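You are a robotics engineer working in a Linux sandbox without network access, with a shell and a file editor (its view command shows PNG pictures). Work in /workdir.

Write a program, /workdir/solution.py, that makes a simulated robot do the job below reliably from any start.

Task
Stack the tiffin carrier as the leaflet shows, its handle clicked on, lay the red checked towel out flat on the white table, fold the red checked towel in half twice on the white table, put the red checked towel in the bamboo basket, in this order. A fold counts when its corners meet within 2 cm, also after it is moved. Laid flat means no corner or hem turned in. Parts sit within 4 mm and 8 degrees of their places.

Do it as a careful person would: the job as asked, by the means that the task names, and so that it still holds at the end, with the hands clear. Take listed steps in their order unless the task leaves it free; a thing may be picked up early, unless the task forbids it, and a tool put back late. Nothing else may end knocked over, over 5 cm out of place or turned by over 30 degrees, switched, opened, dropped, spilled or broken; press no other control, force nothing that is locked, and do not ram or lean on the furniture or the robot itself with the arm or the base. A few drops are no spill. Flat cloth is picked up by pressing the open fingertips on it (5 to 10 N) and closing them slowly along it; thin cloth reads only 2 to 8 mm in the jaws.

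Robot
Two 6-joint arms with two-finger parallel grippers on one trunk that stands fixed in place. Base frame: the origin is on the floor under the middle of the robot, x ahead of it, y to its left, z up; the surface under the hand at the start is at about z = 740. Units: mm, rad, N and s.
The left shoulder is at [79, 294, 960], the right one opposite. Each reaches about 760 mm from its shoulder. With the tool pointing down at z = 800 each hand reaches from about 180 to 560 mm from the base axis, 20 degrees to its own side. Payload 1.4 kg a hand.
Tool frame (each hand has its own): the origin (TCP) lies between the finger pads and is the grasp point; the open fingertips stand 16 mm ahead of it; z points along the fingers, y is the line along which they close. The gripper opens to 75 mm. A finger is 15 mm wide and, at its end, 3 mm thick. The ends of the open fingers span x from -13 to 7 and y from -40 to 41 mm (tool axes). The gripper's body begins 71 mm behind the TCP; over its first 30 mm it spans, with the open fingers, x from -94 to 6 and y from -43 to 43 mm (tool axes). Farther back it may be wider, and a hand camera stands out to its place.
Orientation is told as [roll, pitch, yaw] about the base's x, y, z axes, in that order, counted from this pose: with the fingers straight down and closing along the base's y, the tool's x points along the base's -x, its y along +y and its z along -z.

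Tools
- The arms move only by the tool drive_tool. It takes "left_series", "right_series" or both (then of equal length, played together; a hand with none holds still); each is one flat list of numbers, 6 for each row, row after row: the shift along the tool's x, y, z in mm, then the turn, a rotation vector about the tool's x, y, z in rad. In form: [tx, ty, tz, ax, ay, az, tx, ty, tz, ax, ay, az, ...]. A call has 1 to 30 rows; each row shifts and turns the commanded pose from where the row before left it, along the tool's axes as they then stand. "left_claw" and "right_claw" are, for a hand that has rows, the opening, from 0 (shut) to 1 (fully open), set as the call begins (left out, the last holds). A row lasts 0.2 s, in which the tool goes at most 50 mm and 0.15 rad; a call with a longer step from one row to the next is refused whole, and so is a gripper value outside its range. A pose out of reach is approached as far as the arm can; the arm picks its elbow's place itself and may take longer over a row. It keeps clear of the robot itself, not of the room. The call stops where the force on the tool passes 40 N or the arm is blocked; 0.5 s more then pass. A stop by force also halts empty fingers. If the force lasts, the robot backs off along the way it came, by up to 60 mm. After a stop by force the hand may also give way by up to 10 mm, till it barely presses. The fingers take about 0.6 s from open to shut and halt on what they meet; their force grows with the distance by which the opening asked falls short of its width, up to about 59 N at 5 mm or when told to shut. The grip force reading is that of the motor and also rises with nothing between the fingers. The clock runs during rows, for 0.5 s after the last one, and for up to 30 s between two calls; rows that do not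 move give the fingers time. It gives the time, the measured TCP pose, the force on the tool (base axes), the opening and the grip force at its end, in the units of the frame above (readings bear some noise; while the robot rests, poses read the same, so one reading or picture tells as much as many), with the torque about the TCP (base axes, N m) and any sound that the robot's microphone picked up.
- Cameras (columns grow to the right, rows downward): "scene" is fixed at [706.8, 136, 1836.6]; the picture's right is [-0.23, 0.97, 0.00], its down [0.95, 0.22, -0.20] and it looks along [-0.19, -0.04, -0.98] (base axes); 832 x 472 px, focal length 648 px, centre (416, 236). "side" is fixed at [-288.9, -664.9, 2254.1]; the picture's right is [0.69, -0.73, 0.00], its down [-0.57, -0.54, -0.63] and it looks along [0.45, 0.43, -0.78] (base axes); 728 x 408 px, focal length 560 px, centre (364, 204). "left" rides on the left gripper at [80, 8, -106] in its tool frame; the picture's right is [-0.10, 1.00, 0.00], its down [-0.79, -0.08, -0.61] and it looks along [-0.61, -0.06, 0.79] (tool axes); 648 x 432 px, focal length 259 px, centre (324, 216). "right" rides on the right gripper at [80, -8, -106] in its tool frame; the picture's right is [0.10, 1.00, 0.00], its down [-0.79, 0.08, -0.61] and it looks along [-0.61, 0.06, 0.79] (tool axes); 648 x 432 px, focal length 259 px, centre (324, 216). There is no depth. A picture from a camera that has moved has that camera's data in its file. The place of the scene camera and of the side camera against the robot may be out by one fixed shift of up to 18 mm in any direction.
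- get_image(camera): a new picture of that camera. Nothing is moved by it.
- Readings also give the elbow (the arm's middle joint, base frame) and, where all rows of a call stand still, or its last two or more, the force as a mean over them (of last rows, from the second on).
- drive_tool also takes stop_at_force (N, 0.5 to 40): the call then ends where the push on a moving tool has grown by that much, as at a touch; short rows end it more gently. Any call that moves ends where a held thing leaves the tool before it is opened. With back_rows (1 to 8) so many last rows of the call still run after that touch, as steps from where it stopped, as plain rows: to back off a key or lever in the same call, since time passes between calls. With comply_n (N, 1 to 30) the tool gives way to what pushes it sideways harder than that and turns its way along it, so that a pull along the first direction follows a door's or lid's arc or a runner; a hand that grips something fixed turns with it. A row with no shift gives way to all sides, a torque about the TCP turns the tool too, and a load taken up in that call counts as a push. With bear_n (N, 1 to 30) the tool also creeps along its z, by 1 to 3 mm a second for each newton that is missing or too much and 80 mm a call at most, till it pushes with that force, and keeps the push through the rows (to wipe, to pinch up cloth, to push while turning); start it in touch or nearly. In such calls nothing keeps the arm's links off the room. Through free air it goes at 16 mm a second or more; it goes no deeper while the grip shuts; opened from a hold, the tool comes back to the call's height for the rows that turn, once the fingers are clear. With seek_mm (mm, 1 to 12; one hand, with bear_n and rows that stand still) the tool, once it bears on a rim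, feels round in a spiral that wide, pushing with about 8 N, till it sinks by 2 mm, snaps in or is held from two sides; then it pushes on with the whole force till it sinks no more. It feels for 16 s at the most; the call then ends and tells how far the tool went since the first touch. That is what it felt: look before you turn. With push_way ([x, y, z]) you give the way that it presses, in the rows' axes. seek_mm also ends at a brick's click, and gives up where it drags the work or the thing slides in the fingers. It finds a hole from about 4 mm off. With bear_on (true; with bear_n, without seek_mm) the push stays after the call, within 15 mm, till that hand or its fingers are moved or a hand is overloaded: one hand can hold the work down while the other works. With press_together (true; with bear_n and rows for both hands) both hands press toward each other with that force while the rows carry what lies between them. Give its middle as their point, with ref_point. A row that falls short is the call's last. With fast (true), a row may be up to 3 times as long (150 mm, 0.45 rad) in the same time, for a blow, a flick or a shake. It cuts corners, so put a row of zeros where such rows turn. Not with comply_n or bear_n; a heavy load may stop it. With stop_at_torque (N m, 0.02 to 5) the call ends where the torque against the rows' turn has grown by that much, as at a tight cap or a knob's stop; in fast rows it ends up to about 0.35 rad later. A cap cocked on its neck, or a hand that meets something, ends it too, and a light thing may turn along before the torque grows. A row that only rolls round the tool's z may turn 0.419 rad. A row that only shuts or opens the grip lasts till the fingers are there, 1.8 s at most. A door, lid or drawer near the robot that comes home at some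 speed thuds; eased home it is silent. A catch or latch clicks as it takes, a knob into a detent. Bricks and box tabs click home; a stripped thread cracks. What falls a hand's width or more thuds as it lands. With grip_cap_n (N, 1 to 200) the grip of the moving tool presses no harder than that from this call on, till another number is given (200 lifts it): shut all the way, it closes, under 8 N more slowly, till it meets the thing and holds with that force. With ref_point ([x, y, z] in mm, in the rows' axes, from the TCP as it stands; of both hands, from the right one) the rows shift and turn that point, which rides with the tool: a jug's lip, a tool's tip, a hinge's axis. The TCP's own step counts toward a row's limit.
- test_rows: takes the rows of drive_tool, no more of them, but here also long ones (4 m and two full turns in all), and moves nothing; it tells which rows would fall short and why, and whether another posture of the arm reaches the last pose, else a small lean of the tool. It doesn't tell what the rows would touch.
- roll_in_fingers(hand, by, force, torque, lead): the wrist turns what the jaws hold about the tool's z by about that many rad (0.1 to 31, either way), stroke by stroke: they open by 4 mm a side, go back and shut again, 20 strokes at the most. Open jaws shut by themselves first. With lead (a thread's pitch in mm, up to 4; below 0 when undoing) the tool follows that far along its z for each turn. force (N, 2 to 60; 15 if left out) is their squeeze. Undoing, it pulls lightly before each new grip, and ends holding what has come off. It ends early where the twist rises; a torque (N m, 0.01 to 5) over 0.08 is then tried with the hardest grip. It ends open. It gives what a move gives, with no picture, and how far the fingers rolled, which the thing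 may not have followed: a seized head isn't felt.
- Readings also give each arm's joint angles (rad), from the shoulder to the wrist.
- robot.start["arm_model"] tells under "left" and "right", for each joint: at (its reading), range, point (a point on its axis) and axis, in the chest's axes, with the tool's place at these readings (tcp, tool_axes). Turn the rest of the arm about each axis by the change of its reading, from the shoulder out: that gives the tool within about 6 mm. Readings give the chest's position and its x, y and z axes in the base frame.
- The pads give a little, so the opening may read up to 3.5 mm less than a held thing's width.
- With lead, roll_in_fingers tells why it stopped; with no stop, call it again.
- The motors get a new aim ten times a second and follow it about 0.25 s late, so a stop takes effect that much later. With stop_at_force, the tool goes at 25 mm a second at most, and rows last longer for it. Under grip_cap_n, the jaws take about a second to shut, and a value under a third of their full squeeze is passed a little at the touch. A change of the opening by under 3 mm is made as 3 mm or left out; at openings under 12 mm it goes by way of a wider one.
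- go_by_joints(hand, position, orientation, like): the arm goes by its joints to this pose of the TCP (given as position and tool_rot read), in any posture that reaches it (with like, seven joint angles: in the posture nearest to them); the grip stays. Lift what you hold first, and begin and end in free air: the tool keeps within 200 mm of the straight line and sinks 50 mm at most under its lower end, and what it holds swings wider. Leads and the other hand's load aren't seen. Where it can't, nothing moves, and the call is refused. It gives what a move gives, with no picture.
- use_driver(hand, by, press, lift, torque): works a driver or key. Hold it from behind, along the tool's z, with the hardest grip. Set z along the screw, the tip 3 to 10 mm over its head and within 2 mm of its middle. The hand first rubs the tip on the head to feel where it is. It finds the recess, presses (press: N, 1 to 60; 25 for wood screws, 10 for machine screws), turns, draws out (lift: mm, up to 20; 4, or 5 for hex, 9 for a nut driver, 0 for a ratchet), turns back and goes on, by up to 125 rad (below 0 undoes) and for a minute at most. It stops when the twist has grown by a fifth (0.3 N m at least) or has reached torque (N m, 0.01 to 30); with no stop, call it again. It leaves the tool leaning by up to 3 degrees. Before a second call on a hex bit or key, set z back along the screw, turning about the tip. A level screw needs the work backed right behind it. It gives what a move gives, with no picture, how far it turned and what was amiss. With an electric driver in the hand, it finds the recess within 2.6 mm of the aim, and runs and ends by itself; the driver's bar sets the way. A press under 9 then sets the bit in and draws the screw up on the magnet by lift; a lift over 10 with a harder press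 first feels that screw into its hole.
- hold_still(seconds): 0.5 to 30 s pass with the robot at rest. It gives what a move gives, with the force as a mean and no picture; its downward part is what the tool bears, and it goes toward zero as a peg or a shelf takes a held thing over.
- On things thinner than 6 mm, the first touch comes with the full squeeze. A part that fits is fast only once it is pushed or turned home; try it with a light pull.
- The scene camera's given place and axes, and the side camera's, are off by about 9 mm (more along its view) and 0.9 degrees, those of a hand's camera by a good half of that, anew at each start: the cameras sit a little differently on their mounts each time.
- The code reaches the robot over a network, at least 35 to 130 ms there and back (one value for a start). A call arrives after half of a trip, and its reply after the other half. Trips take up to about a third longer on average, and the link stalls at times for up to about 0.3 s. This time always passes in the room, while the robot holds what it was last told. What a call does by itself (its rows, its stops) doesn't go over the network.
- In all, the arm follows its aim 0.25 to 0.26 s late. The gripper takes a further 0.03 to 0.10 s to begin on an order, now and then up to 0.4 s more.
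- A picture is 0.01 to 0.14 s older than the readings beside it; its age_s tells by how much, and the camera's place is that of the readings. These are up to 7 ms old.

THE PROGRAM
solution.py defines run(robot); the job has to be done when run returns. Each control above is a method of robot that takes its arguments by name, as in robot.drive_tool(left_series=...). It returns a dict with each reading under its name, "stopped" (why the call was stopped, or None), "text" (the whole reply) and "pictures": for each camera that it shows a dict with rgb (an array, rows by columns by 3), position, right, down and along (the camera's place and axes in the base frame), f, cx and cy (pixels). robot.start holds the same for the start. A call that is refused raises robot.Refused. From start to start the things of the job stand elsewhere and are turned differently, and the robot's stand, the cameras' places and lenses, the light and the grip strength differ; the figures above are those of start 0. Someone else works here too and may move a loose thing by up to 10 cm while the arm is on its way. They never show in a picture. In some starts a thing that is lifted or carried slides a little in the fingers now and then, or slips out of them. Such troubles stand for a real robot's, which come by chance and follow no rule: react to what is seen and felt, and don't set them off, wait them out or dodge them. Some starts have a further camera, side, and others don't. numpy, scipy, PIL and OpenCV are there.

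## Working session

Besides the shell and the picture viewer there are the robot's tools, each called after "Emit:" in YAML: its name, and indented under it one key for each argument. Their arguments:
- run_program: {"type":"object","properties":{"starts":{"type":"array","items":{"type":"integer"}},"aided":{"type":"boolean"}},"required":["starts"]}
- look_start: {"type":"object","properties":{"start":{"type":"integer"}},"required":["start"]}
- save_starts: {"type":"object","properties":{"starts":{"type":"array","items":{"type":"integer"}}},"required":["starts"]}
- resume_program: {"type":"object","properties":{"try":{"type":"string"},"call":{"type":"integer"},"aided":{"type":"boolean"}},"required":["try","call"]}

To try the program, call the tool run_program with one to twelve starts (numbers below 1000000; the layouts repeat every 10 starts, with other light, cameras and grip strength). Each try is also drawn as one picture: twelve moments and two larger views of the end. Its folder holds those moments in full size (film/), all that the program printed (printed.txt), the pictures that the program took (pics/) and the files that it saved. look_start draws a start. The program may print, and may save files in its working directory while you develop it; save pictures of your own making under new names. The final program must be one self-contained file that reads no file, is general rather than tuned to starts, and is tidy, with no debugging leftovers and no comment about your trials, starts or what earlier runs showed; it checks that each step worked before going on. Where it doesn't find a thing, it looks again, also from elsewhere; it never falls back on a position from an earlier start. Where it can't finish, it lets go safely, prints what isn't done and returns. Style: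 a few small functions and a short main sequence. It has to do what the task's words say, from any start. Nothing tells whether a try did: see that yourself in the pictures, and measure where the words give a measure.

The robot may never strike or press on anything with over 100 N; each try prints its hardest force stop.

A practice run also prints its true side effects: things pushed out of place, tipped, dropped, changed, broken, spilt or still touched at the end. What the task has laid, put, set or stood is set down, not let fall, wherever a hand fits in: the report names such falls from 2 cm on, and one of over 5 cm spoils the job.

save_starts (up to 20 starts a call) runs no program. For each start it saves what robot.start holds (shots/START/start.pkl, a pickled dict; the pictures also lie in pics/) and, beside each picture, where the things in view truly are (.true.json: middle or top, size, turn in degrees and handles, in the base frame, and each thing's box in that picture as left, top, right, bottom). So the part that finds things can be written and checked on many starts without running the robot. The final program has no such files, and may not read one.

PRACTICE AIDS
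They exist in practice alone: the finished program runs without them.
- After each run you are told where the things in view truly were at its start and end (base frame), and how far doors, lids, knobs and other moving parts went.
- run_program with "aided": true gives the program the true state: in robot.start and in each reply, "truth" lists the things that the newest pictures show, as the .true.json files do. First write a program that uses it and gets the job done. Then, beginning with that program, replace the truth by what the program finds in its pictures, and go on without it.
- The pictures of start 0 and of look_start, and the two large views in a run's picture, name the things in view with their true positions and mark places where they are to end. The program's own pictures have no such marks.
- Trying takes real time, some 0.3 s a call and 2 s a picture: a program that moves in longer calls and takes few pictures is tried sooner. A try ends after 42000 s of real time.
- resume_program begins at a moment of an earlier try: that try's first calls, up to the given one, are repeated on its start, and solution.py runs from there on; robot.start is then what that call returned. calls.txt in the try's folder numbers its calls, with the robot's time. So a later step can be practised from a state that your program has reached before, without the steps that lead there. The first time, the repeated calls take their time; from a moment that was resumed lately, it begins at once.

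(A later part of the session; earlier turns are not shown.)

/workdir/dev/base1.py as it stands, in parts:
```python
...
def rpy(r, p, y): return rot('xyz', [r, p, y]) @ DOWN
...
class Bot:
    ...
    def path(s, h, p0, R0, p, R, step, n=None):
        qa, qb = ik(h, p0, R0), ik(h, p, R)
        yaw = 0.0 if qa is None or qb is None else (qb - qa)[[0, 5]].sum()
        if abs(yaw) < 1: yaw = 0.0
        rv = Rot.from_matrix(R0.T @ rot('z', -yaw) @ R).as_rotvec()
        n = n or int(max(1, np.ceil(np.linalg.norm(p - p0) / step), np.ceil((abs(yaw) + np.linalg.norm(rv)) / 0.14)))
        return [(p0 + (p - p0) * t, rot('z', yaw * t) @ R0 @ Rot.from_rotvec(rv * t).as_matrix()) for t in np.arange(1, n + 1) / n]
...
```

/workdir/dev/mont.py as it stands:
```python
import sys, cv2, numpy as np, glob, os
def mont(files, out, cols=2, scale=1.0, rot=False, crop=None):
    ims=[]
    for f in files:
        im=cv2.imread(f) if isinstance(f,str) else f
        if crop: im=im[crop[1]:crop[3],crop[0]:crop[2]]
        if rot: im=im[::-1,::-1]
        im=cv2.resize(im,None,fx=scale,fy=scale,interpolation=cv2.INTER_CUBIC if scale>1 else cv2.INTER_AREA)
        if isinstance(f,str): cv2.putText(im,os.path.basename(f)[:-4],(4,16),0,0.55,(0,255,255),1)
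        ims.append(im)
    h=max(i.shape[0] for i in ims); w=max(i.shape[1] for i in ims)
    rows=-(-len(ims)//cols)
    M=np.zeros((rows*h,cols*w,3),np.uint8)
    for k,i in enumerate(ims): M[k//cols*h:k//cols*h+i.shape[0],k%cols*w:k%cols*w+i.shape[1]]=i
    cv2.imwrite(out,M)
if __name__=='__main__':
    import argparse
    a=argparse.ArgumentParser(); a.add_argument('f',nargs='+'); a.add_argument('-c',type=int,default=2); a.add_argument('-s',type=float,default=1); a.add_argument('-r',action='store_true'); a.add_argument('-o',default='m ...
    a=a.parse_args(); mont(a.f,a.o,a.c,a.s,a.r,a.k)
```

```bash
cd /workdir; R=$(ls -d runs/* | tail -1); cut -c1-170 $R/log.txt; python3 dev/mont.py $(ls $R/pics/*.png | tail -n +5) -c 3 -s 0.62
```

```text
right t 2.0 cmd [ 448.1 -321.2  860. ] err [-1.7  0.4  0.7] [-0.4 -0.  -0.2] F [-1.8, 0.3, -0.2] op 74.9 
   towel ([[620.0, -216.0, 749.0], [563.0, -285.0, 741.0], [431.0, -335.0, 741.0], [567.0, -179.0, 741.0]], 0.2, 806.0) 2
right t 3.2 cmd [ 448.1 -321.2  785. ] err [ 2.4 -0.2  1.3] [-0.1 -0.  -0.1] F [0.6, 0.7, 1.3] op 38.1 
   towel ([[620.0, -216.0, 749.0], [563.0, -285.0, 741.0], [431.0, -335.0, 741.0], [567.0, -179.0, 741.0]], 0.2, 806.0) 3
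right t 5.7 cmd [ 448.1 -321.2  735. ] err [ 1.1  1.2 22.8] [ 0.3 -0.3  0.3] F [1.0, 0.3, 1.7] op 37.1 stopped in row 9 (right hand): the force on the tool changed by as 
   towel ([[620.0, -216.0, 748.0], [563.0, -285.0, 741.0], [437.0, -338.0, 741.0], [566.0, -181.0, 741.0]], 0.2, 802.0) 9
right t 7.3 cmd [ 449.4 -320.8  756.7] err [0. 0. 0.] [0. 0. 0.] F [-1.4, 0.9, 5.2] op 37.1 
right t 9.3 cmd [ 451.2 -321.2  756.5] err [0. 0. 0.] [0. 0. 0.] F [0.2, -0.4, 7.1] op 2.2 
   towel ([[619.0, -216.0, 749.0], [563.0, -285.0, 741.0], [437.0, -330.0, 748.0], [560.0, -174.0, 741.0]], 0.19, 801.0) 21
right t 10.7 cmd [ 448.1 -321.2  860. ] err [ -3.1   0.1 -17. ] [-0.   0.7  0.3] F [-0.9, 0.7, -1.2] op 2.2 
   towel ([[617.0, -215.0, 749.0], [563.0, -285.0, 741.0], [432.0, -330.0, 833.0], [546.0, -173.0, 745.0]], 0.2, 835.0) 26
right t 12.5 cmd [ 450. -280. 1000.] err [ 0.3 -1.  -3.3] [0.4 0.5 0.2] F [-1.5, -1.7, -2.1] op 2.2 
   towel ([[576.0, -213.0, 753.0], [561.0, -267.0, 741.0], [435.0, -282.0, 984.0], [523.0, -255.0, 765.0]], 0.14, 991.0) 32
right t 14.5 cmd [ 480. -280. 1230.] err [-3.4 -0.7  2.3] [-0.1 -0.  -0.3] F [2.8, 0.1, 3.5] op 2.2 
   towel ([[485.0, -267.0, 833.0], [489.0, -295.0, 946.0], [475.0, -280.0, 1209.0], [544.0, -337.0, 1027.0]], 0.11, 1241.0) 38
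   towel ([[472.0, -278.0, 834.0], [481.0, -296.0, 947.0], [475.0, -280.0, 1209.0], [535.0, -337.0, 1026.0]], 0.1, 1241.0) 40
   towel ([[460.0, -281.0, 835.0], [471.0, -297.0, 948.0], [475.0, -280.0, 1209.0], [530.0, -339.0, 1025.0]], 0.1, 1240.0) 40
left t 17.3 cmd [ 330.  150. 1050.] err [-2.   0.4 -0.5] [ 0.   0.3 -0.2] F [2.3, 0.0, 1.7] op 74.9 
left t 19.6 cmd [ 420.    0. 1000.] err [1.8 1.8 0.4] [ 0.3 -0.3  0.7] F [-4.8, 2.1, -2.9] op 74.9 
   towel ([[472.0, -276.0, 834.0], [478.0, -295.0, 947.0], [475.0, -280.0, 1209.0], [534.0, -341.0, 1026.0]], 0.1, 1240.0) 57
right t 21.3 cmd [ 650. -300. 1150.] err [ 0.2  1.  -1.1] [-0.   0.2  0.2] F [-4.4, -0.2, -3.4] op 2.2 
right t 23.4 cmd [ 550. -300.  900.] err [ 6.5 -0.2  9.5] [ 0.1 -1.4 -0.2] F [5.0, -0.1, 1.0] op 2.2 
right t 25.5 cmd [ 340. -300.  775.] err [-1.   1.3 -2.8] [ 0.2  0.6 -0. ] F [0.8, -0.2, 0.3] op 2.2 
right t 27.1 cmd [ 338.8 -298.9  772.2] err [0. 0. 0.] [0. 0. 0.] F [0.4, -0.6, -0.4] op 74.6 
right t 28.6 cmd [ 340. -300.  900.] err [-1.2  1.4 -1.4] [0.  0.2 0. ] F [0.4, 0.2, -1.8] op 74.6 
right t 30.2 cmd [ 480. -300. 1000.] err [-0.3 -1.3  4.1] [ 0.2 -0.7 -0.1] F [-5.6, 1.5, -2.9] op 74.6 
   towel ([[637.0, -265.0, 741.0], [568.0, -335.0, 744.0], [314.0, -302.0, 754.0], [585.0, -338.0, 750.0]], 0.32, 774.0) 83
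   towel ([[637.0, -265.0, 741.0], [568.0, -335.0, 744.0], [314.0, -302.0, 754.0], [585.0, -338.0, 750.0]], 0.32, 774.0) 83
```

View /workdir/my/a.png

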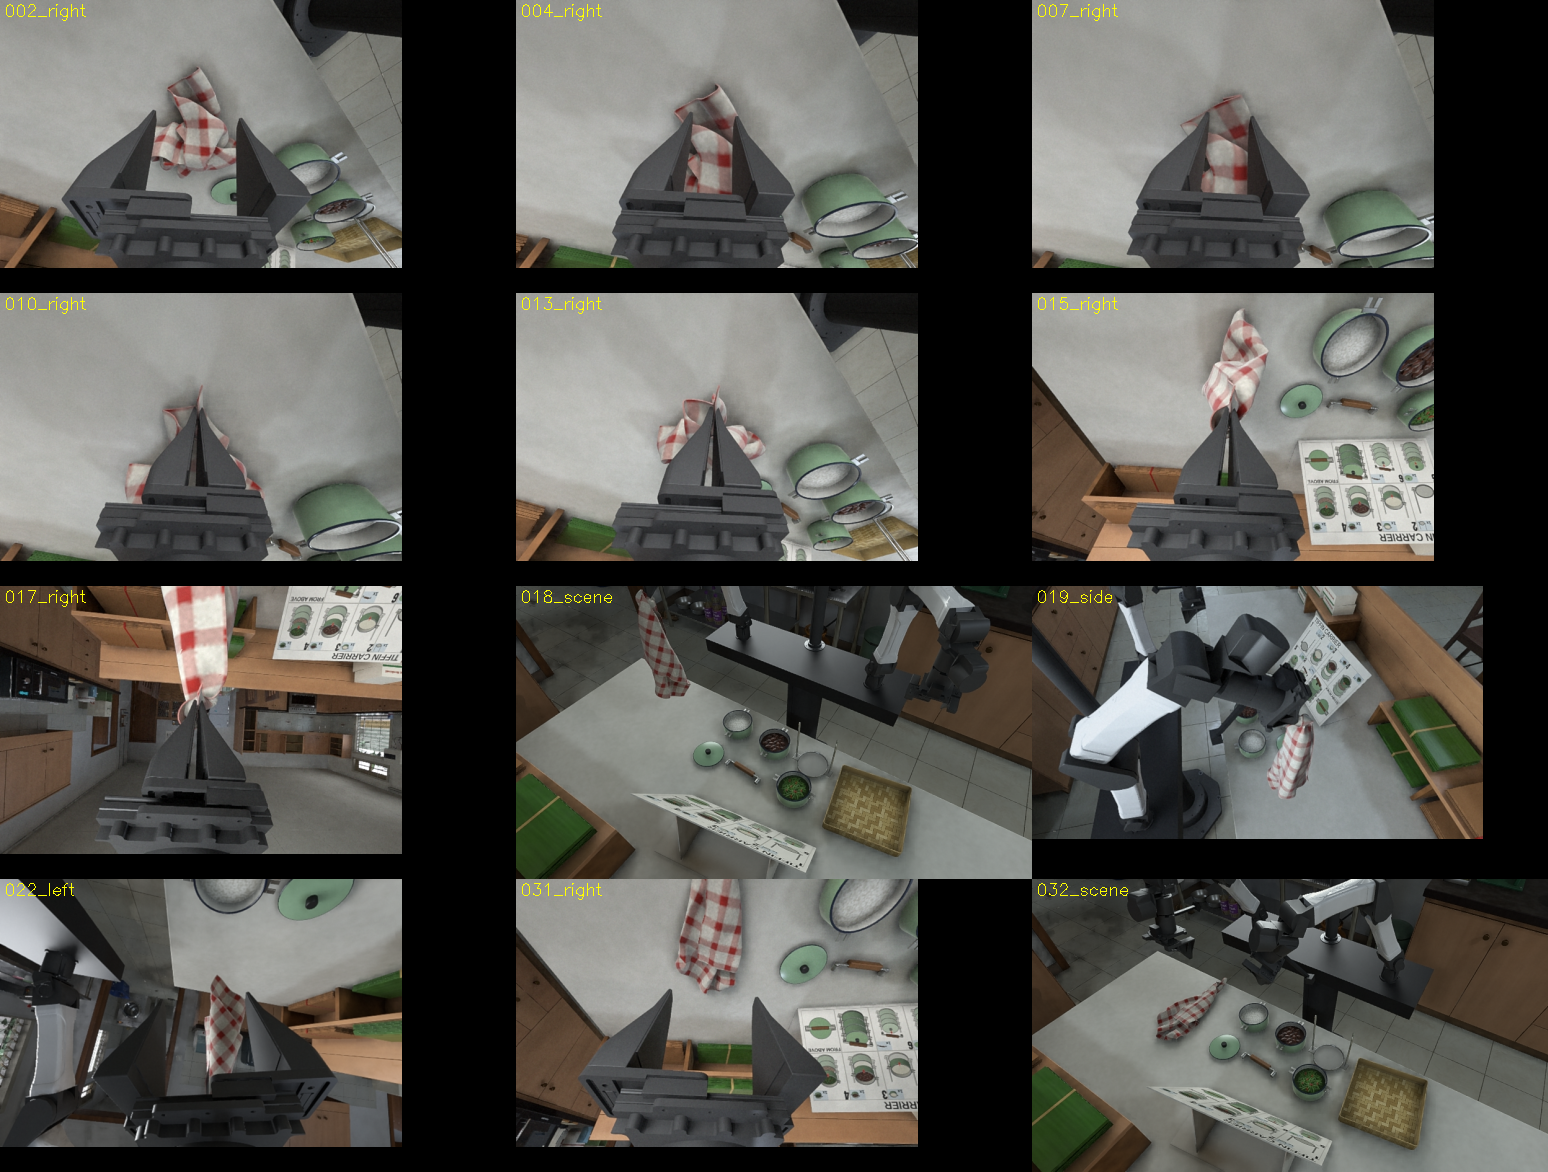

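```bash
cd /workdir
python3 - <<'EOF'
import pickle,sys,numpy as np,cv2
sys.path.insert(0,'dev')
from base1 import *
from mont import mont
np.set_printoptions(precision=4)
L=pickle.load(open('runs/004_start2/log.pkl','rb'))
for s in (0,1):
  d=pickle.load(open(f'shots/{s}/start.pkl','rb'))
  for h in ('left','right'):
    P=d['pictures'][h]; R=rpy(*d[h+'_tool_rot'])
    print(h,R.T@(P['position']-d[h+'_position']),(R.T@np.array([P['right'],P['down'],P['along']]).T).T.ravel())
ims=[]
for h in ('left','right'):
    A=np.array([pickle.load(open(f'shots/{s}/start.pkl','rb'))['pictures'][h]['rgb'] for s in range(20)])
    ims.append(np.clip(A.mean(0)*1.6,0,255).astype(np.uint8)[:,:,::-1].copy())
L=pickle.load(open('runs/003_start4/log.pkl','rb'))
ims.append(np.clip(np.mean([l[2]['pictures']['left']['rgb'] for l in L if l[1]=='left'],0)*1.6,0,255).astype(np.uint8))
L=pickle.load(open('runs/004_start2/log.pkl','rb'))
ims.append(np.clip(L[3][2]['pictures']['right']['rgb']*1.6,0,255).astype(np.uint8))
for im in ims:
    for x in range(100,600,50):
        for y in range(150,432,50): cv2.circle(im,(x,y),1,(0,0,255),-1)
mont(ims,'my/a.png',2,1.4,crop=(75,150,575,432))
EOF
```

```text
left [  79.6422    7.3885 -105.7601] [-0.0999  0.995   0.0011 -0.7866 -0.0784 -0.6124 -0.6092 -0.062   0.7906]
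right [  80.0416   -7.5344 -106.3883] [ 0.0949  0.9955 -0.0004 -0.7869  0.0748 -0.6126 -0.6098  0.0585  0.7904]
left [  79.4716    7.432  -105.7538] [-0.0982  0.9951 -0.0005 -0.7872 -0.078  -0.612  -0.609  -0.0597  0.791 ]
right [  80.2023   -7.6988 -106.5953] [ 0.0979  0.9952 -0.0017 -0.7874  0.0764 -0.6117 -0.6087  0.0612  0.7911]
```

View /workdir/my/a.png

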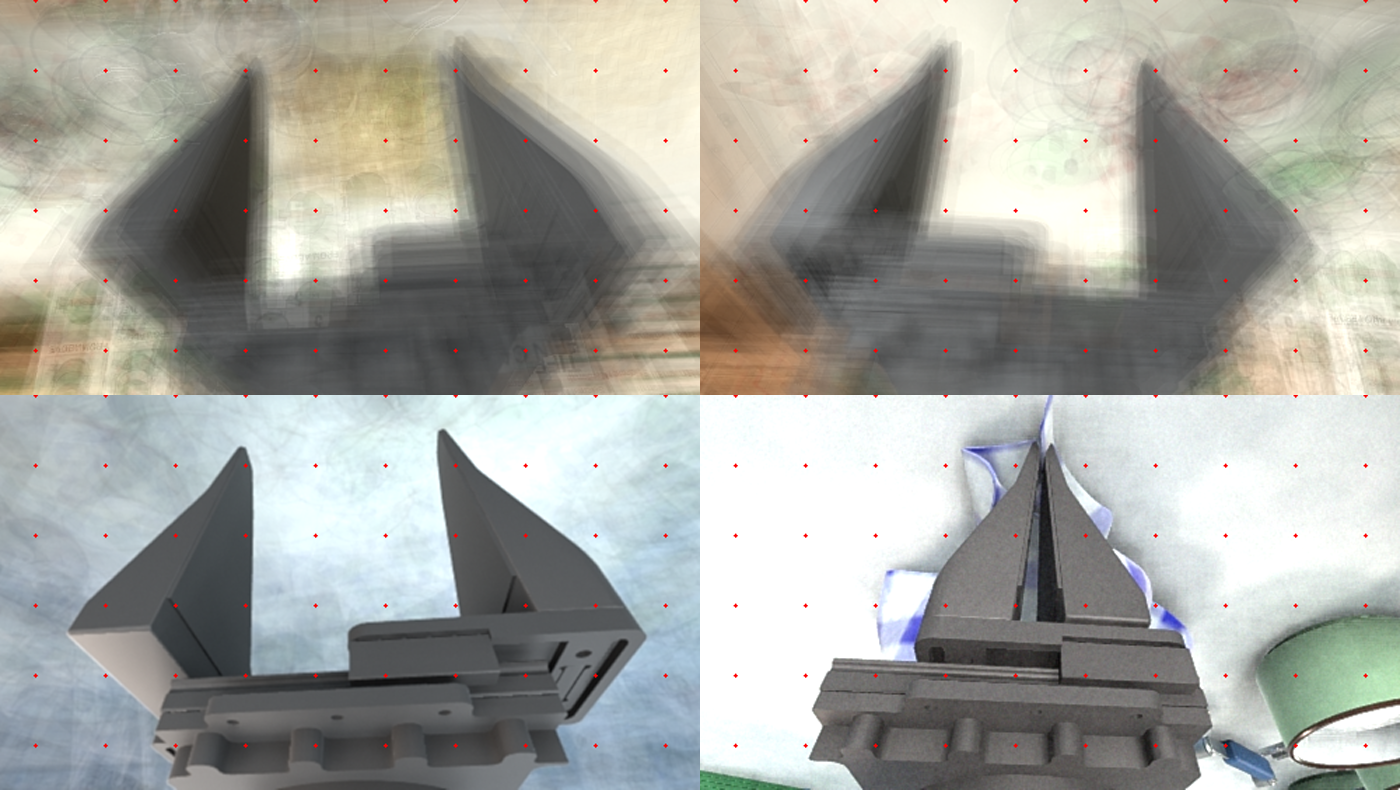

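```bash
cd /workdir; mkdir -p src; python3 - <<'EOF'
import pickle,sys,numpy as np
sys.path.insert(0,'dev')
from base1 import *
np.set_printoptions(precision=4)
for h in ('left','right'):
    A=[];
    for s in (0,4,5):
        for l in pickle.load(open(f'runs/003_start{s}/log.pkl','rb')):
            if l[1]!=h: continue
            P=l[2]['pictures'][h]; d=l[3]; R=rpy(*d[h+'_tool_rot'])
            A.append(np.r_[R.T@(P['position']-d[h+'_position']),Rot.from_matrix(R.T@np.array([P['right'],P['down'],P['along']]).T).as_euler('ZXZ')])
    print(h,np.mean(A,0),np.std(A,0))
EOF
cat > src/10_geometry.py <<'EOF'
"""Stack the tiffin carrier, then spread the towel, fold it twice and put it in the basket.

Lengths are in mm, angles in rad. A pose is a 4 x 4 matrix in the base frame.
"""
import itertools

import cv2
import numpy as np
from scipy.optimize import least_squares, minimize
from scipy.spatial.transform import Rotation

TABLE = 740.0
UP = np.array([0.0, 0.0, 1.0])
DOWN = np.diag([-1.0, 1.0, -1.0, 1.0])      # the tool pointing down and closing along y
inv, norm = np.linalg.inv, np.linalg.norm


class Trouble(Exception):
    """A step did not work."""


# ---------------------------------------------------------------- geometry

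def shift(*offset):
    pose = np.eye(4)
    pose[:3, 3] = np.hstack(offset)
    return pose


def turn(axis, angle):
    i, j = {"x": (1, 2), "y": (2, 0), "z": (0, 1)}[axis]
    pose = np.eye(4)
    pose[i, i] = pose[j, j] = np.cos(angle)
    pose[j, i], pose[i, j] = np.sin(angle), -np.sin(angle)
    return pose


def step_pose(step):
    """The pose that a shift and a rotation vector lead to."""
    pose = shift(step[:3])
    pose[:3, :3] = cv2.Rodrigues(np.array(step[3:], float))[0]
    return pose


def step_between(start, end):
    change = inv(start) @ end
    return np.r_[change[:3, 3], Rotation.from_matrix(change[:3, :3]).as_rotvec()]


def apply(pose, points):
    return np.asarray(points, float) @ pose[:3, :3].T + pose[:3, 3]


def standing(xy, yaw=0.0, z=TABLE):
    return shift(xy[:2], z) @ turn("z", yaw)


def raised(pose, height):
    return shift(0, 0, height) @ pose


def bearing(vector):
    return np.arctan2(vector[1], vector[0])


def wrapped(angle, period=2 * np.pi):
    return (angle + period / 2) % period - period / 2


def unit(vectors):
    return vectors / (norm(vectors, axis=-1, keepdims=True) + 1e-9)


def circle(count):
    angles = np.arange(count) * 2 * np.pi / count
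    return np.c_[np.cos(angles), np.sin(angles), np.zeros(count)]


def grid(xs, ys, z):
    return np.stack(np.meshgrid(xs, ys, [z], indexing="ij"), -1)[:, :, 0]


def disk(size):
    return cv2.getStructuringElement(cv2.MORPH_ELLIPSE, (size, size))


EOF
cat > src/20_model.py <<'EOF'
# ---------------------------------------------------------------- the arms' build

UPPER_ARM, FOREARM, FOREARM_BEND = 264.0, 252.24, 0.2402
JOINT_LOW = np.array([-2.58, -1.53, 0.40, -1.535, -1.535, -2.059])
JOINT_HIGH = np.array([2.58, 2.059, 3.054, 1.535, 1.535, 2.059])
TIP = np.array([5.0, 0.0, 16.0])            # the fingertips, in the tool frame

# What separates the true pose from the reading: six joint offsets, the sag of joints 2 to 5
# (rad per N m) and the camera's misplacement. Typical values, and how far they may be off.
FAULTS = np.r_[np.zeros(6), 0.0016, 0.0008, 0.008, 0.008, np.zeros(6)]
FAULT_SPREAD = np.r_[0.02, 0.02, 0.02, 0.04, 0.04, 0.04, 0.0006, 0.0006, 0.004, 0.004, 3, 3, 3, 0.008, 0.008, 0.008]
PLAY = np.array([0.0021, 0, 0, 0, 0.0010, 0.0010])


class Linkage:
    """The kinematics of one arm, with its faults as far as they are known."""

    def __init__(self, name):
        self.name = name
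        self.side = 1 if name == "left" else -1
        self.base = np.array([60.0, 300.0 * self.side, 960.0])
        self.mount = shift(80, 7.7 * self.side, -106.2) @ turn("z", np.pi / 2 + 0.098 * self.side) @ turn("x", -0.6585)
        self.faults = FAULTS.copy()

    def links(self, q):
        """The frames after each joint, and last the tool's."""
        first = shift(self.base) @ turn("z", q[0])
        second = first @ shift(20, 0, 0) @ turn("y", q[1])
        third = second @ shift(0, 0, UPPER_ARM) @ turn("y", q[2] - FOREARM_BEND)
        fourth = third @ shift(0, 0, FOREARM) @ turn("y", q[3] + FOREARM_BEND - np.pi)
        fifth = fourth @ shift(0, 0, -74) @ turn("x", q[4])
        sixth = fifth @ turn("z", q[5])
        return np.array([first, second, third, fourth, fifth, sixth, sixth @ DOWN @ shift(44, 0, 166.3)])

    def joints(self, pose):
        """The joint angles for a tool pose; an elbow angle below its range means out of reach."""
        wrist = apply(pose, [-44, 0, -166.3]) - self.base
        swing = bearing(wrist)
        m = turn("z", -swing) @ pose @ DOWN
        pitch, roll, spin = np.arctan2(m[0, 2], m[2, 2]), -np.arcsin(np.clip(m[1, 2], -1, 1)), np.arctan2(m[1, 0], m[1, 1])
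        out, up = norm(wrist[:2]) + 74 * np.sin(pitch) - 20, wrist[2] + 74 * np.cos(pitch)
        bend = np.arccos(np.clip((out ** 2 + up ** 2 - UPPER_ARM ** 2 - FOREARM ** 2) / (2 * UPPER_ARM * FOREARM), -1, 1))
        shoulder = np.arctan2(out, up) - np.arctan2(FOREARM * np.sin(bend), UPPER_ARM + FOREARM * np.cos(bend))
        elbow = bend + FOREARM_BEND
        return np.array([swing, shoulder, elbow, np.pi + pitch - shoulder - elbow, roll, spin])

    def weight_torques(self, q):
        frames = self.links(q)
        at = frames[:, :3, 3]
        centres = np.array([(at[1] + at[2]) / 2, (at[2] + at[3]) / 2, (at[3] + at[4]) / 2, at[4] - 60 * frames[4, :3, 2]])
        weights = np.outer([12.8, 10.8, 7.8, 7.8], -UP)
        axes = [frames[0, :3, 1]] * 3 + [frames[3, :3, 0]]
        return np.array([np.cross(centres[j:] - at[j + 1], weights[j:]).sum(0) @ axes[j] for j in range(4)]) / 1000

    def joint_errors(self, torques, faults=None):
        faults = self.faults if faults is None else faults
        loaded_play = np.array([0, 0, 0.002, 0.003]) * np.tanh(torques / 0.05)
        return faults[:6] + np.r_[0, faults[6:10] * torques + loaded_play, 0]

    def motor_angles(self, pose):
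        """What the motors must read for the tool to be truly at this pose."""
        q = self.joints(pose)
        return q - self.joint_errors(self.weight_torques(q))

    def leeway(self, pose):
        """How far the joints stay from their ends at this pose; below 0 it is out of reach."""
        q = self.joints(pose)
        if q[2] < JOINT_LOW[2]:
            return -1.0
        q = q - self.faults[:6]
        return min((q - JOINT_LOW).min(), (JOINT_HIGH - q).min())

    def leaning(self, point, lean=0.0, spin=0.0, roll=0.0):
        """The tool at a point, its fingers leaning away from the shoulder."""
        away = bearing(np.asarray(point) - self.base)
        return shift(point) @ turn("z", away) @ turn("y", -lean) @ turn("x", roll) @ turn("z", spin) @ DOWN

    def easy(self, point, spin=0.0, roll=0.0, least=0.0):
        """The most upright pose at a point that the arm reaches in comfort."""
        for lean in np.arange(least, 1.5, 0.05):
            pose = self.leaning(point, lean, spin, roll)
            if self.leeway(pose) > 0.1 and self.joints(pose)[2] > 0.75:
                return pose
        raise Trouble(f"a place is out of the {self.name} hand's reach")


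EOF
cat > src/30_view.py <<'EOF'
# ---------------------------------------------------------------- pictures

class View:
    """A picture from a hand's camera, placed by the arm's present calibration."""

    def __init__(self, arm, picture, opening, play):
        self.arm, self.opening = arm, opening
        self.focal, self.middle = picture["f"], np.array([picture["cx"], picture["cy"]]) - 0.5
        read = shift(picture["position"])
        read[:3, :3] = np.c_[picture["right"], picture["down"], picture["along"]]
        self.angles = arm.joints(read @ inv(arm.mount)) + play
        self.torques = arm.weight_torques(self.angles + arm.faults[:6])
        self.place(arm.faults)
        self.rgb = np.asarray(picture["rgb"], np.float32)
        self.clear = self.beside_gripper()
        self.rgb = self.rgb / self.table_colour()
        self.shade = np.log(self.rgb[..., :2].mean(2) + 0.06)
        soft = cv2.GaussianBlur(self.shade, (0, 0), 0.7)
        self.slope = np.dstack([cv2.Sobel(soft, -1, 1, 0), cv2.Sobel(soft, -1, 0, 1)]) / 8 * self.clear[..., None]

    def place(self, faults):
        self.tool = self.arm.links(self.angles + self.arm.joint_errors(self.torques, faults))[-1]
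        self.camera = self.tool @ self.arm.mount @ step_pose(faults[10:])
        self.eye = self.camera[:3, 3]

    def pixels(self, points):
        local = (points - self.eye) @ self.camera[:3, :3]
        return self.middle + self.focal * local[..., :2] / np.maximum(local[..., 2:], 1.0)

    def rays(self, pixels):
        slopes = (np.asarray(pixels, float) - self.middle) / self.focal
        return slopes @ self.camera[:3, :2].T + self.camera[:3, 2]

    def on_level(self, pixels, z):
        rays = self.rays(pixels)
        return self.eye + rays * (z - self.eye[2]) / np.minimum(rays[..., 2:], -1e-3)

    def sample(self, layer, points):
        """A layer of the picture at points in space; 0 where they are out of view."""
        where = np.clip(self.pixels(points), -9, 9999).astype(np.float32)
        values = cv2.remap(layer, where.reshape(-1, *where.shape[-2:]), None, cv2.INTER_LINEAR)
        return values.reshape(where.shape[:-1] + layer.shape[2:])

    def sees(self, points):
        return self.sample(self.clear, points) > 0.99

    def beside_gripper(self):
        """1 where the gripper does not cover the picture."""
        finger = np.array([[7, 0, 16], [7, 2, 16], [-13, 0, 2], [-13, 3, 2], [8, 16, -38],
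                           [10, 0, -62], [10, 23, -62], [-60, 0, -72], [-60, 23, -72]])
        finger = finger + [0, self.opening / 2, 0]
        rack = list(itertools.product((8, -90), (-23, 23), (-59, -150)))
        rail = list(itertools.product((0, -90), (-48, 48), (-66, -150)))
        covered = np.zeros(self.rgb.shape[:2], np.uint8)
        for part in (finger, finger * [1, -1, 1], rack, rail):
            cv2.fillConvexPoly(covered, cv2.convexHull(self.pixels(apply(self.tool, part)).astype(np.int32)), 1)
        return 1 - cv2.dilate(covered, disk(9)).astype(np.float32)

    def table_colour(self):
        points = grid(np.arange(340, 720, 6), np.arange(-600, 700, 6), TABLE)
        colours = self.sample(self.rgb, points)[self.sees(points)]
        if len(colours) < 200:
            colours = self.rgb[self.clear > 0][::20]
        colours = colours[colours.sum(1) >= np.percentile(colours.sum(1), 30)] + 1
        tints = np.log(colours[:, [0, 2]] / colours[:, [1]])
        tint = np.median(tints, 0)
        for width in (0.1, 0.05, 0.03):
            weights = np.exp(-((tints - tint) ** 2).sum(1) / (2 * width ** 2)) + 1e-9
            tint = weights @ tints / weights.sum()
        return (weights @ colours / weights.sum()).astype(np.float32)

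    def edge_strength(self, points, tangents):
        """From 0 to 1, how clearly an edge runs along each tangent."""
        along = unit(self.pixels(points + tangents) - self.pixels(points))
        slope = self.sample(self.slope, points)
        across = abs(slope[..., 0] * along[..., 1] - slope[..., 1] * along[..., 0])
        excess = np.maximum(across - 1.5 * abs((slope * along).sum(-1)), 0)
        return excess / (excess + 0.04)


def fingertip_pixels(views):
    """Where the open fingertips stand in the picture: the peaks of what is dark in every view."""
    view = views[0]
    shade = np.percentile([v.rgb.mean(2) for v in views], 70, axis=0)
    found = []
    for side in (-1, 1):
        tip = np.array([6.5, side * (view.opening / 2 + 1), 16])
        column, row = view.pixels(apply(view.tool, tip)).astype(int) - 30
        patch = shade[row:row + 90, column:column + 61]
        dark = patch < (np.percentile(patch, 8) + np.median(patch[:30])) / 2
        _, labels, stats, _ = cv2.connectedComponentsWithStats(dark.astype(np.uint8))
        rows, columns = np.nonzero(labels == 1 + stats[1:, cv2.CC_STAT_AREA].argmax())
        if rows.min() > 0:
            found.append((tip, np.array([column + columns[rows < rows.min() + 3].mean(), row + rows.min() - 0.5])))
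    return found


# ---------------------------------------------------------------- tier rims, and calibration by them

RIM_RADIUS, RIM_BEAD, RIM_HEIGHT = 52.0, 2.0, 49.5
TIERS = ("rice tier", "rendang tier", "green bean tier")


def rim_edge(view, rim, radii, count):
    """For each spoke and radius, how much a dark blue bead seems to end there."""
    spokes = circle(count)[:, None]
    inner, outer = (rim[..., None, None, :3, 3] + ((radii + d)[:, None] * spokes) @ rim[..., None, :3, :3].swapaxes(-1, -2)
                    for d in (-2.0, 2.0))
    colour = view.sample(view.rgb, inner)
    blue = (colour[..., 2] - colour[..., :2].max(-1)) / (colour.mean(-1) + 0.1)
    rise = view.sample(view.shade, outer) - view.sample(view.shade, inner)
    return np.clip(rise / 0.5, 0, 1) * np.clip(0.4 + 6 * blue, 0, 1) * view.sees(inner) * view.sees(outer)


def trace_rim(view, rim, slack=6.0):
    """Pixels on the outer edge of a rim that lies near the given pose."""
    radii, spokes = np.arange(40, 70, 0.25), circle(90)
    edge = cv2.GaussianBlur(rim_edge(view, rim, radii, 90).astype(np.float32), (9, 1), 0)
    x, y = spokes[:, :2].T
    waves = np.c_[np.ones(90), x, y, x * x - y * y, 2 * x * y]
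    fit = np.full(90, RIM_RADIUS + RIM_BEAD)
    for width in (slack, 3.0, 2.0):
        best = (edge * np.exp(-0.5 * ((radii - fit[:, None]) / width) ** 2)).argmax(1)
        good = edge[np.arange(90), best] > 0.25
        if good.sum() < 20:
            return np.zeros((0, 2))
        fit = waves @ least_squares(lambda w: np.r_[(waves @ w - radii[best])[good], w[3:] / 2],
                                    [fit.mean(), 0, 0, 0, 0], loss="cauchy").x
    light = np.exp(view.sample(view.shade, apply(rim, spokes[:, None] * radii[:, None])))
    slope = np.maximum(np.gradient(light, axis=1), 0) ** 2 * (abs(radii - fit[:, None]) < 2.5) + 1e-12
    exact = slope @ radii / slope.sum(1)
    good &= abs(radii[best] - fit) < 1.5
    return view.pixels(apply(rim, spokes * exact[:, None]))[good]


def rim_misfit(view, pixels, centre, normal=UP):
    """By how many pixels the sight lines miss grazing the bead of a rim."""
    rays = unit(view.rays(pixels))
    distance = (centre - view.eye) @ normal / (rays @ normal)
    spokes = unit(view.eye + distance[:, None] * rays - centre)
    outward = unit(np.cross(rays, np.cross(normal, spokes)))
    return (((view.eye - centre - RIM_RADIUS * spokes) * outward).sum(1) - RIM_BEAD) * view.focal / distance


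def rim_centre(view, pixels, z):
    """The centre of the level rim through these pixels."""
    points = view.on_level(pixels, z)
    centre = np.r_[np.linalg.lstsq(np.c_[2 * points[:, :2], np.ones(len(points))], (points[:, :2] ** 2).sum(1), rcond=None)[0][:2], z]
    misfit = rim_misfit(view, pixels, centre)
    change = np.array([rim_misfit(view, pixels, centre + d) - misfit for d in np.eye(3)[:2]]).T
    return centre - np.r_[np.linalg.lstsq(change, misfit, rcond=None)[0], 0]


def filling(view, centre):
    """Which tier has its rim here, by the colour of the food; None if it is no tier."""
    points = centre + (circle(24)[:, None] * np.arange(6, 34, 3)[:, None]).reshape(-1, 3) - 10 * UP
    colours = view.sample(view.rgb, points)[view.sees(points)]
    if len(colours) < 60:
        return None
    red, green, blue = np.median(colours, 0)
    if red > 1.25 * green and red < 0.85:
        return "rendang tier"
    if green > 1.6 * blue and green > 1.05 * red:
        return "green bean tier"
    if green > 0.55 and max(red, green, blue) < 1.12 * min(red, green, blue):
        return "rice tier"
    return None


def find_tiers(view):
    """The tiers that stand on the table in this view, each with the pixels of its rim."""
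    points = grid(np.arange(200, 760, 2.0), np.arange(-320, 560, 2.0), TABLE + RIM_HEIGHT)
    colour, shade = view.sample(view.rgb, points), view.sample(view.shade, points)
    seen = cv2.erode(view.sees(points).astype(np.uint8), disk(5))
    blue = (colour[..., 2] - colour[..., :2].max(-1)) / (colour.mean(-1) + 0.1)
    bead = np.clip((cv2.dilate(shade, disk(5)) - shade) / 0.5, 0, 1) * np.clip(8 * blue, 0, 1) * seen
    bead = cv2.dilate(bead.astype(np.float32), disk(3))
    reach = 2 * np.hypot(*np.mgrid[-30:31, -30:31])
    rings = [(abs(reach - radius) < 1).astype(np.float32) for radius in range(47, 58, 2)]
    votes = np.max([cv2.filter2D(bead, -1, ring / ring.sum()) for ring in rings], 0)
    found = {}
    for _ in range(5):
        _, best, _, (column, row) = cv2.minMaxLoc(votes)
        cv2.circle(votes, (column, row), 35, 0, -1)
        name = filling(view, points[row, column])
        if best > 0.25 and name and name not in found:
            pixels = trace_rim(view, shift(points[row, column]))
            if len(pixels) >= 40:
                found[name] = pixels
    return found


def calibrate(arms, sightings, fingertips):
    """Fit the arms' faults so that each tier has its true size and one place in all pictures."""
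    def misfits(values):
        faults = dict(zip(arms, FAULTS + FAULT_SPREAD * values.reshape(len(arms), -1)))
        result, centres = [values], {}
        for view, tiers in sightings:
            view.place(faults.get(view.arm, view.arm.faults))
            for name, pixels in tiers.items():
                centre = rim_centre(view, pixels, TABLE + RIM_HEIGHT)
                result.append(softened(rim_misfit(view, pixels, centre)[:, None], 0.6) * 0.7)
                centres.setdefault(name, []).append(centre[:2])
        for places in centres.values():
            gaps = np.array([a - b for a, b in itertools.combinations(places, 2)]).reshape(-1, 2)
            result.append(softened(gaps, tolerance) * 2 / np.sqrt(len(places)))
        for view, tips in fingertips:
            view.place(faults.get(view.arm, view.arm.faults))
            result += [softened(np.array([view.pixels(apply(view.tool, tip)) - pixel]), 3.0) for tip, pixel in tips]
        return np.concatenate(result)

    values = np.concatenate([(arm.faults - FAULTS) / FAULT_SPREAD for arm in arms])
    for tolerance in (2.0,) if values.any() else (20.0, 2.0):
        values = least_squares(misfits, values, ftol=1e-3, max_nfev=12).x
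    for arm, scaled in zip(arms, values.reshape(len(arms), -1)):
        arm.faults = FAULTS + FAULT_SPREAD * scaled
    misfits(values)


def softened(vectors, scale):
    """Residuals shortened so that outliers count for little."""
    size = norm(vectors, axis=1, keepdims=True) / scale + 1e-6
    return (vectors * np.sqrt(np.log1p(size ** 2)) / size).ravel()


EOF
cat > dev/lib.py <<'EOF'
import glob,pickle,sys,time,json,os
os.environ['OPENBLAS_NUM_THREADS']='1'
for _f in sorted(glob.glob('/workdir/src/*.py')): exec(compile(open(_f).read(),_f,'exec'))
from mont import mont
np.set_printoptions(precision=2,suppress=True,linewidth=170)
def bgr(x,g=150): return np.clip(x[...,::-1]*g,0,255).astype(np.uint8).copy()
EOF
cat > dev/t1.py <<'EOF'
from lib import *
for s in (0,4,5):
    L=pickle.load(open(f'runs/003_start{s}/log.pkl','rb')); T={}
    for l in L: T.update({t['name']:t for t in l[2]['truth']})
    arms={h:Linkage(h) for h in ('left','right')}; V=[]; prev={}
    t=time.time()
    for l in L:
        h=l[1]; v=View(arms[h],l[2]['pictures'][h],75,0); q=v.angles.copy()
        v.angles=q-PLAY*np.sign(q-prev.get(h,q)); prev[h]=q; V.append(v)
    S=[(v,find_tiers(v)) for v in V]
    print(s,''.join(str(len(x[1])) for x in S),time.time()-t)
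    F=[]
    for a in arms.values():
        vs=[v for v in V if v.arm is a]; F.append((vs[0],fingertip_pixels(vs[-6:])))
    t=time.time(); calibrate(list(arms.values()),S,F); print(time.time()-t)
    for a in arms.values():
        print(a.name,np.degrees(a.faults[:10]),a.faults[10:13],np.degrees(a.faults[13:]))
        E=np.array([rim_centre(v,p,789.5)[:2]-T[n]['centre'][:2] for v,d in S if v.arm is a for n,p in d.items()])
        M=np.concatenate([rim_misfit(v,p,rim_centre(v,p,789.5)) for v,d in S if v.arm is a for n,p in d.items()])
        print('  err',np.median(E,0),E.std(0),abs(E).max(),'misfit',np.percentile(M,[5,25,50,75,95]))
    for v,tips in F: print([(v.pixels(apply(v.tool,t))-p) for t,p in tips])
    pickle.dump([(v.arm.name,v.arm.faults,v.angles) for v in V],open(f'my/calv{s}.pkl','wb'))
EOF
python3 dev/t1.py
```

```text
left [  79.3935    7.2909 -105.7867   -1.4731    0.6587   -0.2313] [0.373  0.2475 0.2716 0.0026 0.0019 3.1313]
right [  80.0869   -7.435  -106.5443   -1.6686    0.6588    0.0003] [0.2841 0.3332 0.1961 0.0028 0.0016 3.1397]
0 002212331311213123212211221213312021211122 3.4140419960021973
8.383207321166992
left [-1.66 -1.29  0.32 -1.76  1.65  0.77  0.09  0.04  0.38  0.37] [-4.56 -0.66  2.77] [-0.13  0.14  0.04]
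  err [ 0.09 -6.72] [1.97 1.05] 9.239845505210212 misfit [-0.74 -0.18  0.    0.18  0.45]
right [-0.21 -1.72  0.7   0.16 -1.81 -0.38  0.08  0.05  0.57  0.18] [-1.35  1.66  8.9 ] [ 0.64  0.07 -0.12]
  err [-1.51 -6.92] [1.3  0.82] 8.044517715208244 misfit [-0.81 -0.21  0.    0.21  0.47]
[array([1.02, 0.19]), array([-2.24,  0.07])]
[array([-0.63,  0.25]), array([-0.14,  0.36])]
4 110122212321211211312312121121111131202121012 3.2299985885620117
7.940426588058472
left [-0.94 -1.53  1.04 -0.86 -1.27  0.    0.09  0.04  0.26  0.31] [1.19 0.62 0.33] [-0.94  0.53  0.29]
  err [-7.39 -7.68] [2.18 1.58] 12.851907905979886 misfit [-0.61 -0.18 -0.    0.16  0.5 ]
right [-2.   -0.78  0.55  2.38  1.63  2.94  0.08  0.04  0.48  0.48] [3.24 1.5  4.98] [ 0.62 -0.24 -0.13]
  err [-9.11 -7.72] [1.97 1.38] 12.022280734215656 misfit [-1.16 -0.36 -0.07  0.2   0.47]
[array([ 1.42, -0.14]), array([-1.66,  0.36])]
[array([2.16, 0.68]), array([-0.46,  0.31])]
5 01112113221132121211112221112312100023100112 3.0662307739257812
11.421930074691772
left [-1.37 -1.21  0.92  2.22 -0.67  2.76  0.08  0.04  0.53 -0.22] [ 1.76 -3.25  5.61] [0.69 0.28 0.12]
  err [-18.38 -13.74] [3.04 1.98] 24.493294105031794 misfit [-0.65 -0.28 -0.04  0.17  0.58]
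right [-0.14 -0.01  1.    4.31 -1.28  3.01  0.08  0.05  0.55  0.32] [-2.33  3.67  0.2 ] [-0.4  -0.86  0.09]
  err [-20.47 -14.15] [4.71 2.38] 30.935575096949435 misfit [-0.97 -0.3  -0.01  0.28  0.68]
[array([2.13, 0.4 ]), array([-1.31,  1.03])]
[array([15.4 ,  4.72]), array([2.64, 3.31])]
```

```bash
cd /workdir; cat > dev/t2.py <<'EOF'
from lib import *
import lib
D={}
for s in (0,4,5):
    L=pickle.load(open(f'runs/003_start{s}/log.pkl','rb')); T={}
    for l in L: T.update({t['name']:t for t in l[2]['truth']})
    print([ {tuple(t['centre']) for l in L for t in l[2]['truth'] if t['name']==n} for n in TIERS])
    arms={h:Linkage(h) for h in ('left','right')}; V=[]; prev={}
    arms['left'].mount[:3,3]=[79.4,7.3,-105.8]; arms['right'].mount[:3,3]=[80.1,-7.4,-106.5]
    for l in L:
        h=l[1]; v=View(arms[h],l[2]['pictures'][h],75,0); q=v.angles.copy()
        v.angles=q-PLAY*np.sign(q-prev.get(h,q)); prev[h]=q; V.append(v)
    S=[(v,find_tiers(v)) for v in V]
    if s==4:
        ims=[]
        for v,d in S[5:17]:
            im=bgr(v.rgb*(0.5+0.5*v.clear[...,None]))
            for n,p in d.items():
                for x in p: cv2.circle(im,tuple(np.round(x).astype(int)),1,[(0,255,255),(0,0,255),(0,255,0)][TIERS.index(n)],-1)
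            ims.append(im[:350])
        mont(ims,'my/a.png',3,.8)
EOF
python3 dev/t2.py
```

```text
[{(437.0, -59.0, 766.0)}, {(420.0, 98.0, 766.0)}, {(529.0, 249.0, 766.0)}]
[{(385.0, -10.0, 766.0)}, {(397.0, 132.0, 766.0)}, {(536.0, 322.0, 766.0)}]
[{(466.0, 29.0, 766.0)}, {(439.0, 195.0, 766.0)}, {(569.0, 353.0, 766.0)}]
```

View /workdir/my/a.png

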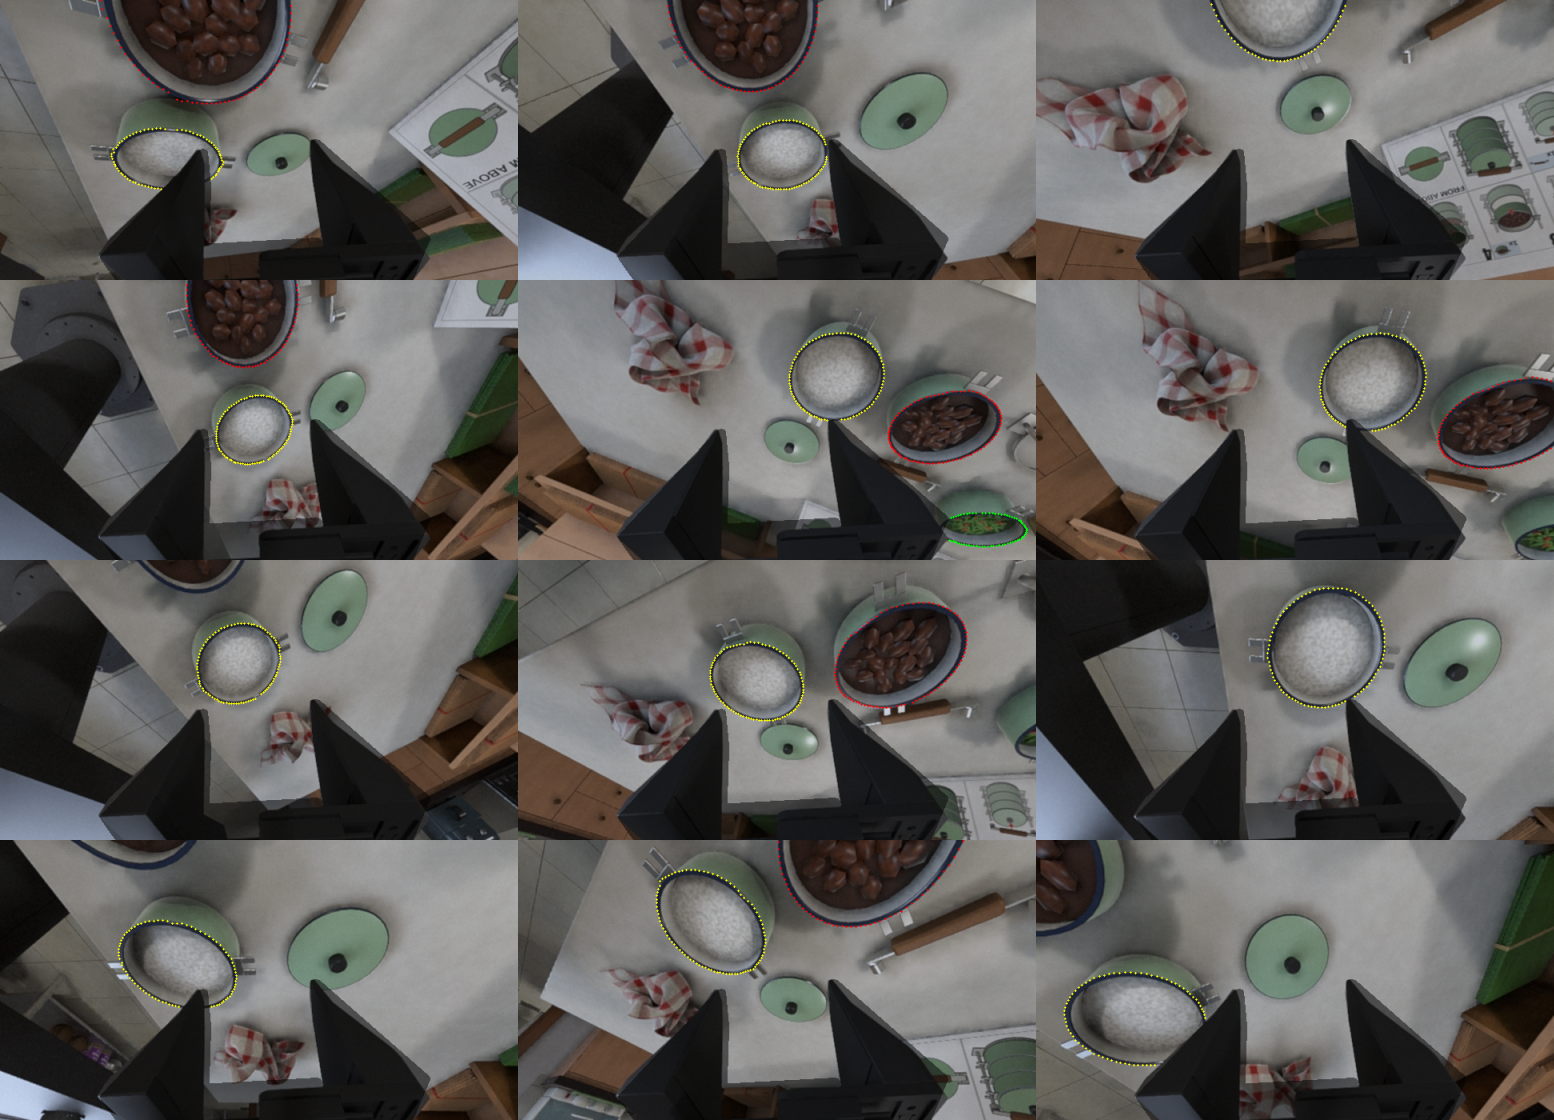

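```bash
cd /workdir; cat > dev/t2.py <<'EOF'
from lib import *
import lib
for s in (0,4,5):
    L=pickle.load(open(f'runs/003_start{s}/log.pkl','rb')); T={}
    for l in L: T.update({t['name']:t for t in l[2]['truth']})
    arms={h:Linkage(h) for h in ('left','right')}; V=[]; prev={}
    arms['left'].mount[:3,3]=[79.4,7.3,-105.8]; arms['right'].mount[:3,3]=[80.1,-7.4,-106.5]
    for l in L:
        h=l[1]; v=View(arms[h],l[2]['pictures'][h],75,0); v.q=v.angles.copy()
        v.dq=np.sign(v.q-prev.get(h,v.q)); prev[h]=v.q; V.append(v)
    out={}
    for a in arms.values():
      vs=[v for v in V if v.arm is a]; x=np.zeros(16+3+1+6+6)
      for it in range(2):
        S=[(v,find_tiers(v)) for v in vs]
        def f(x):
            fl=FAULTS+FAULT_SPREAD*x[:16]; lib.RIM_RADIUS=52+x[16]; lib.RIM_BEAD=2+x[17]; r=[]
            for v,d in S:
                v.focal=258.9+x[19]; v.angles=v.q-v.dq*x[20:26]*.001; v.place(fl)
                for n,p in d.items(): r.append(rim_misfit(v,p,np.r_[T[n]['centre'][:2]+x[26:].reshape(3,2)[TIERS.index(n)]*.3,789.5+x[18]]))
            return np.r_[np.concatenate(r),x*.7]
        def g(x):
            r=f(x); n=len(x); return np.r_[softened(r[:-n,None],.7 if it else 3),r[-n:]]
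        r=least_squares(g,x,ftol=1e-4); x=r.x; e=f(x); a.faults=FAULTS+FAULT_SPREAD*x[:16]
      print(s,a.name,np.degrees(a.faults[:10]),a.faults[10:13],np.degrees(a.faults[13:]),'\n   R,bead,h,f',x[16:20],'play',x[20:26],np.percentile(abs(e),[50,90]))
      v=vs[0]
      for t,p in fingertip_pixels(vs):
          e=apply(inv(v.tool),v.eye); d=v.tool[:3,:3].T@v.rays(p); print('   tip',e+d*(16-e[2])/d[2],end='')
      print()
    pickle.dump([(v.arm.name,v.arm.faults,v.angles) for v in V],open(f'my/calv{s}.pkl','wb'))
EOF
time python3 dev/t2.py
```

```text
0 left [-0.81 -1.8   0.72 -1.57  1.54  0.94  0.12  0.01  0.16  0.29] [-4.03  0.45  1.99] [-0.11 -0.01  0.21] 
   R,bead,h,f [ 0.68 -0.84  2.01 -0.31] play [ 1.52 -0.12 -0.02  0.09  0.34 -0.08] [0.29 0.94]
   tip [  5.33 -39.58  16.  ]   tip [ 4.78 39.67 16.  ]
0 right [ 0.27 -0.85  0.09  0.27 -1.7  -0.07  0.04  0.03  0.27  0.19] [-0.18  2.46 10.57] [ 0.91 -0.19 -0.15] 
   R,bead,h,f [ 1.26 -0.82 -1.2  -1.62] play [ 2.5   1.52  0.97  1.26  0.62 -3.69] [0.21 0.96]
   tip [  6.32 -37.3   16.  ]   tip [ 6.39 39.27 16.  ]
4 left [ 0.6  -0.36  0.75 -1.03 -1.31 -0.03  0.05  0.02  0.12 -0.43] [ 1.37  2.18 -0.51] [-0.81  0.5   0.3 ] 
   R,bead,h,f [ 1.41 -1.27 -1.72 -0.64] play [2.18 0.2  0.19 0.08 0.79 0.72] [0.31 1.01]
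   tip [  4.91 -40.14  16.  ]   tip [ 5.01 39.39 16.  ]
4 right [-2.1   0.26  0.19  1.32  2.38  3.46  0.04 -0.01  0.38  0.36] [1.85 6.89 2.36] [ 1.84 -0.47 -0.68] 
   R,bead,h,f [ 2.2  -1.25 -3.3   1.79] play [ 1.6  -2.3  -3.05 -1.58 -0.57  0.02] [0.43 1.49]
   tip [  3.63 -42.53  16.  ]   tip [ 5.06 37.71 16.  ]
5 left [ 1.24  2.59 -0.38  1.12 -0.66  2.45 -0.1   0.06  0.31 -1.64] [ 1.21 -1.87  7.83] [1.   0.3  0.04] 
   R,bead,h,f [  1.53  -0.67 -10.57  -4.35] play [ 2.81 -0.41  0.06  0.87  1.18 -0.35] [0.51 1.66]
   tip [  5.72 -40.47  16.  ]   tip [ 6.01 38.21 16.  ]
5 right [-1.28  2.57 -4.33  5.67  0.15  1.52 -0.08  0.04  1.97 -0.22] [ 4.55  3.94 17.05] [ 2.71 -1.23 -1.35] 
   R,bead,h,f [ 2.57 -1.9  -1.35  1.82] play [-3.42 -2.4   1.86 -3.   -2.18  1.92] [0.5  3.77]
   tip [ 12.22 -35.57  16.  ]   tip [14.12 36.32 16.  ]
real	0m32.257s
user	0m30.728s
sys	0m1.256s
```

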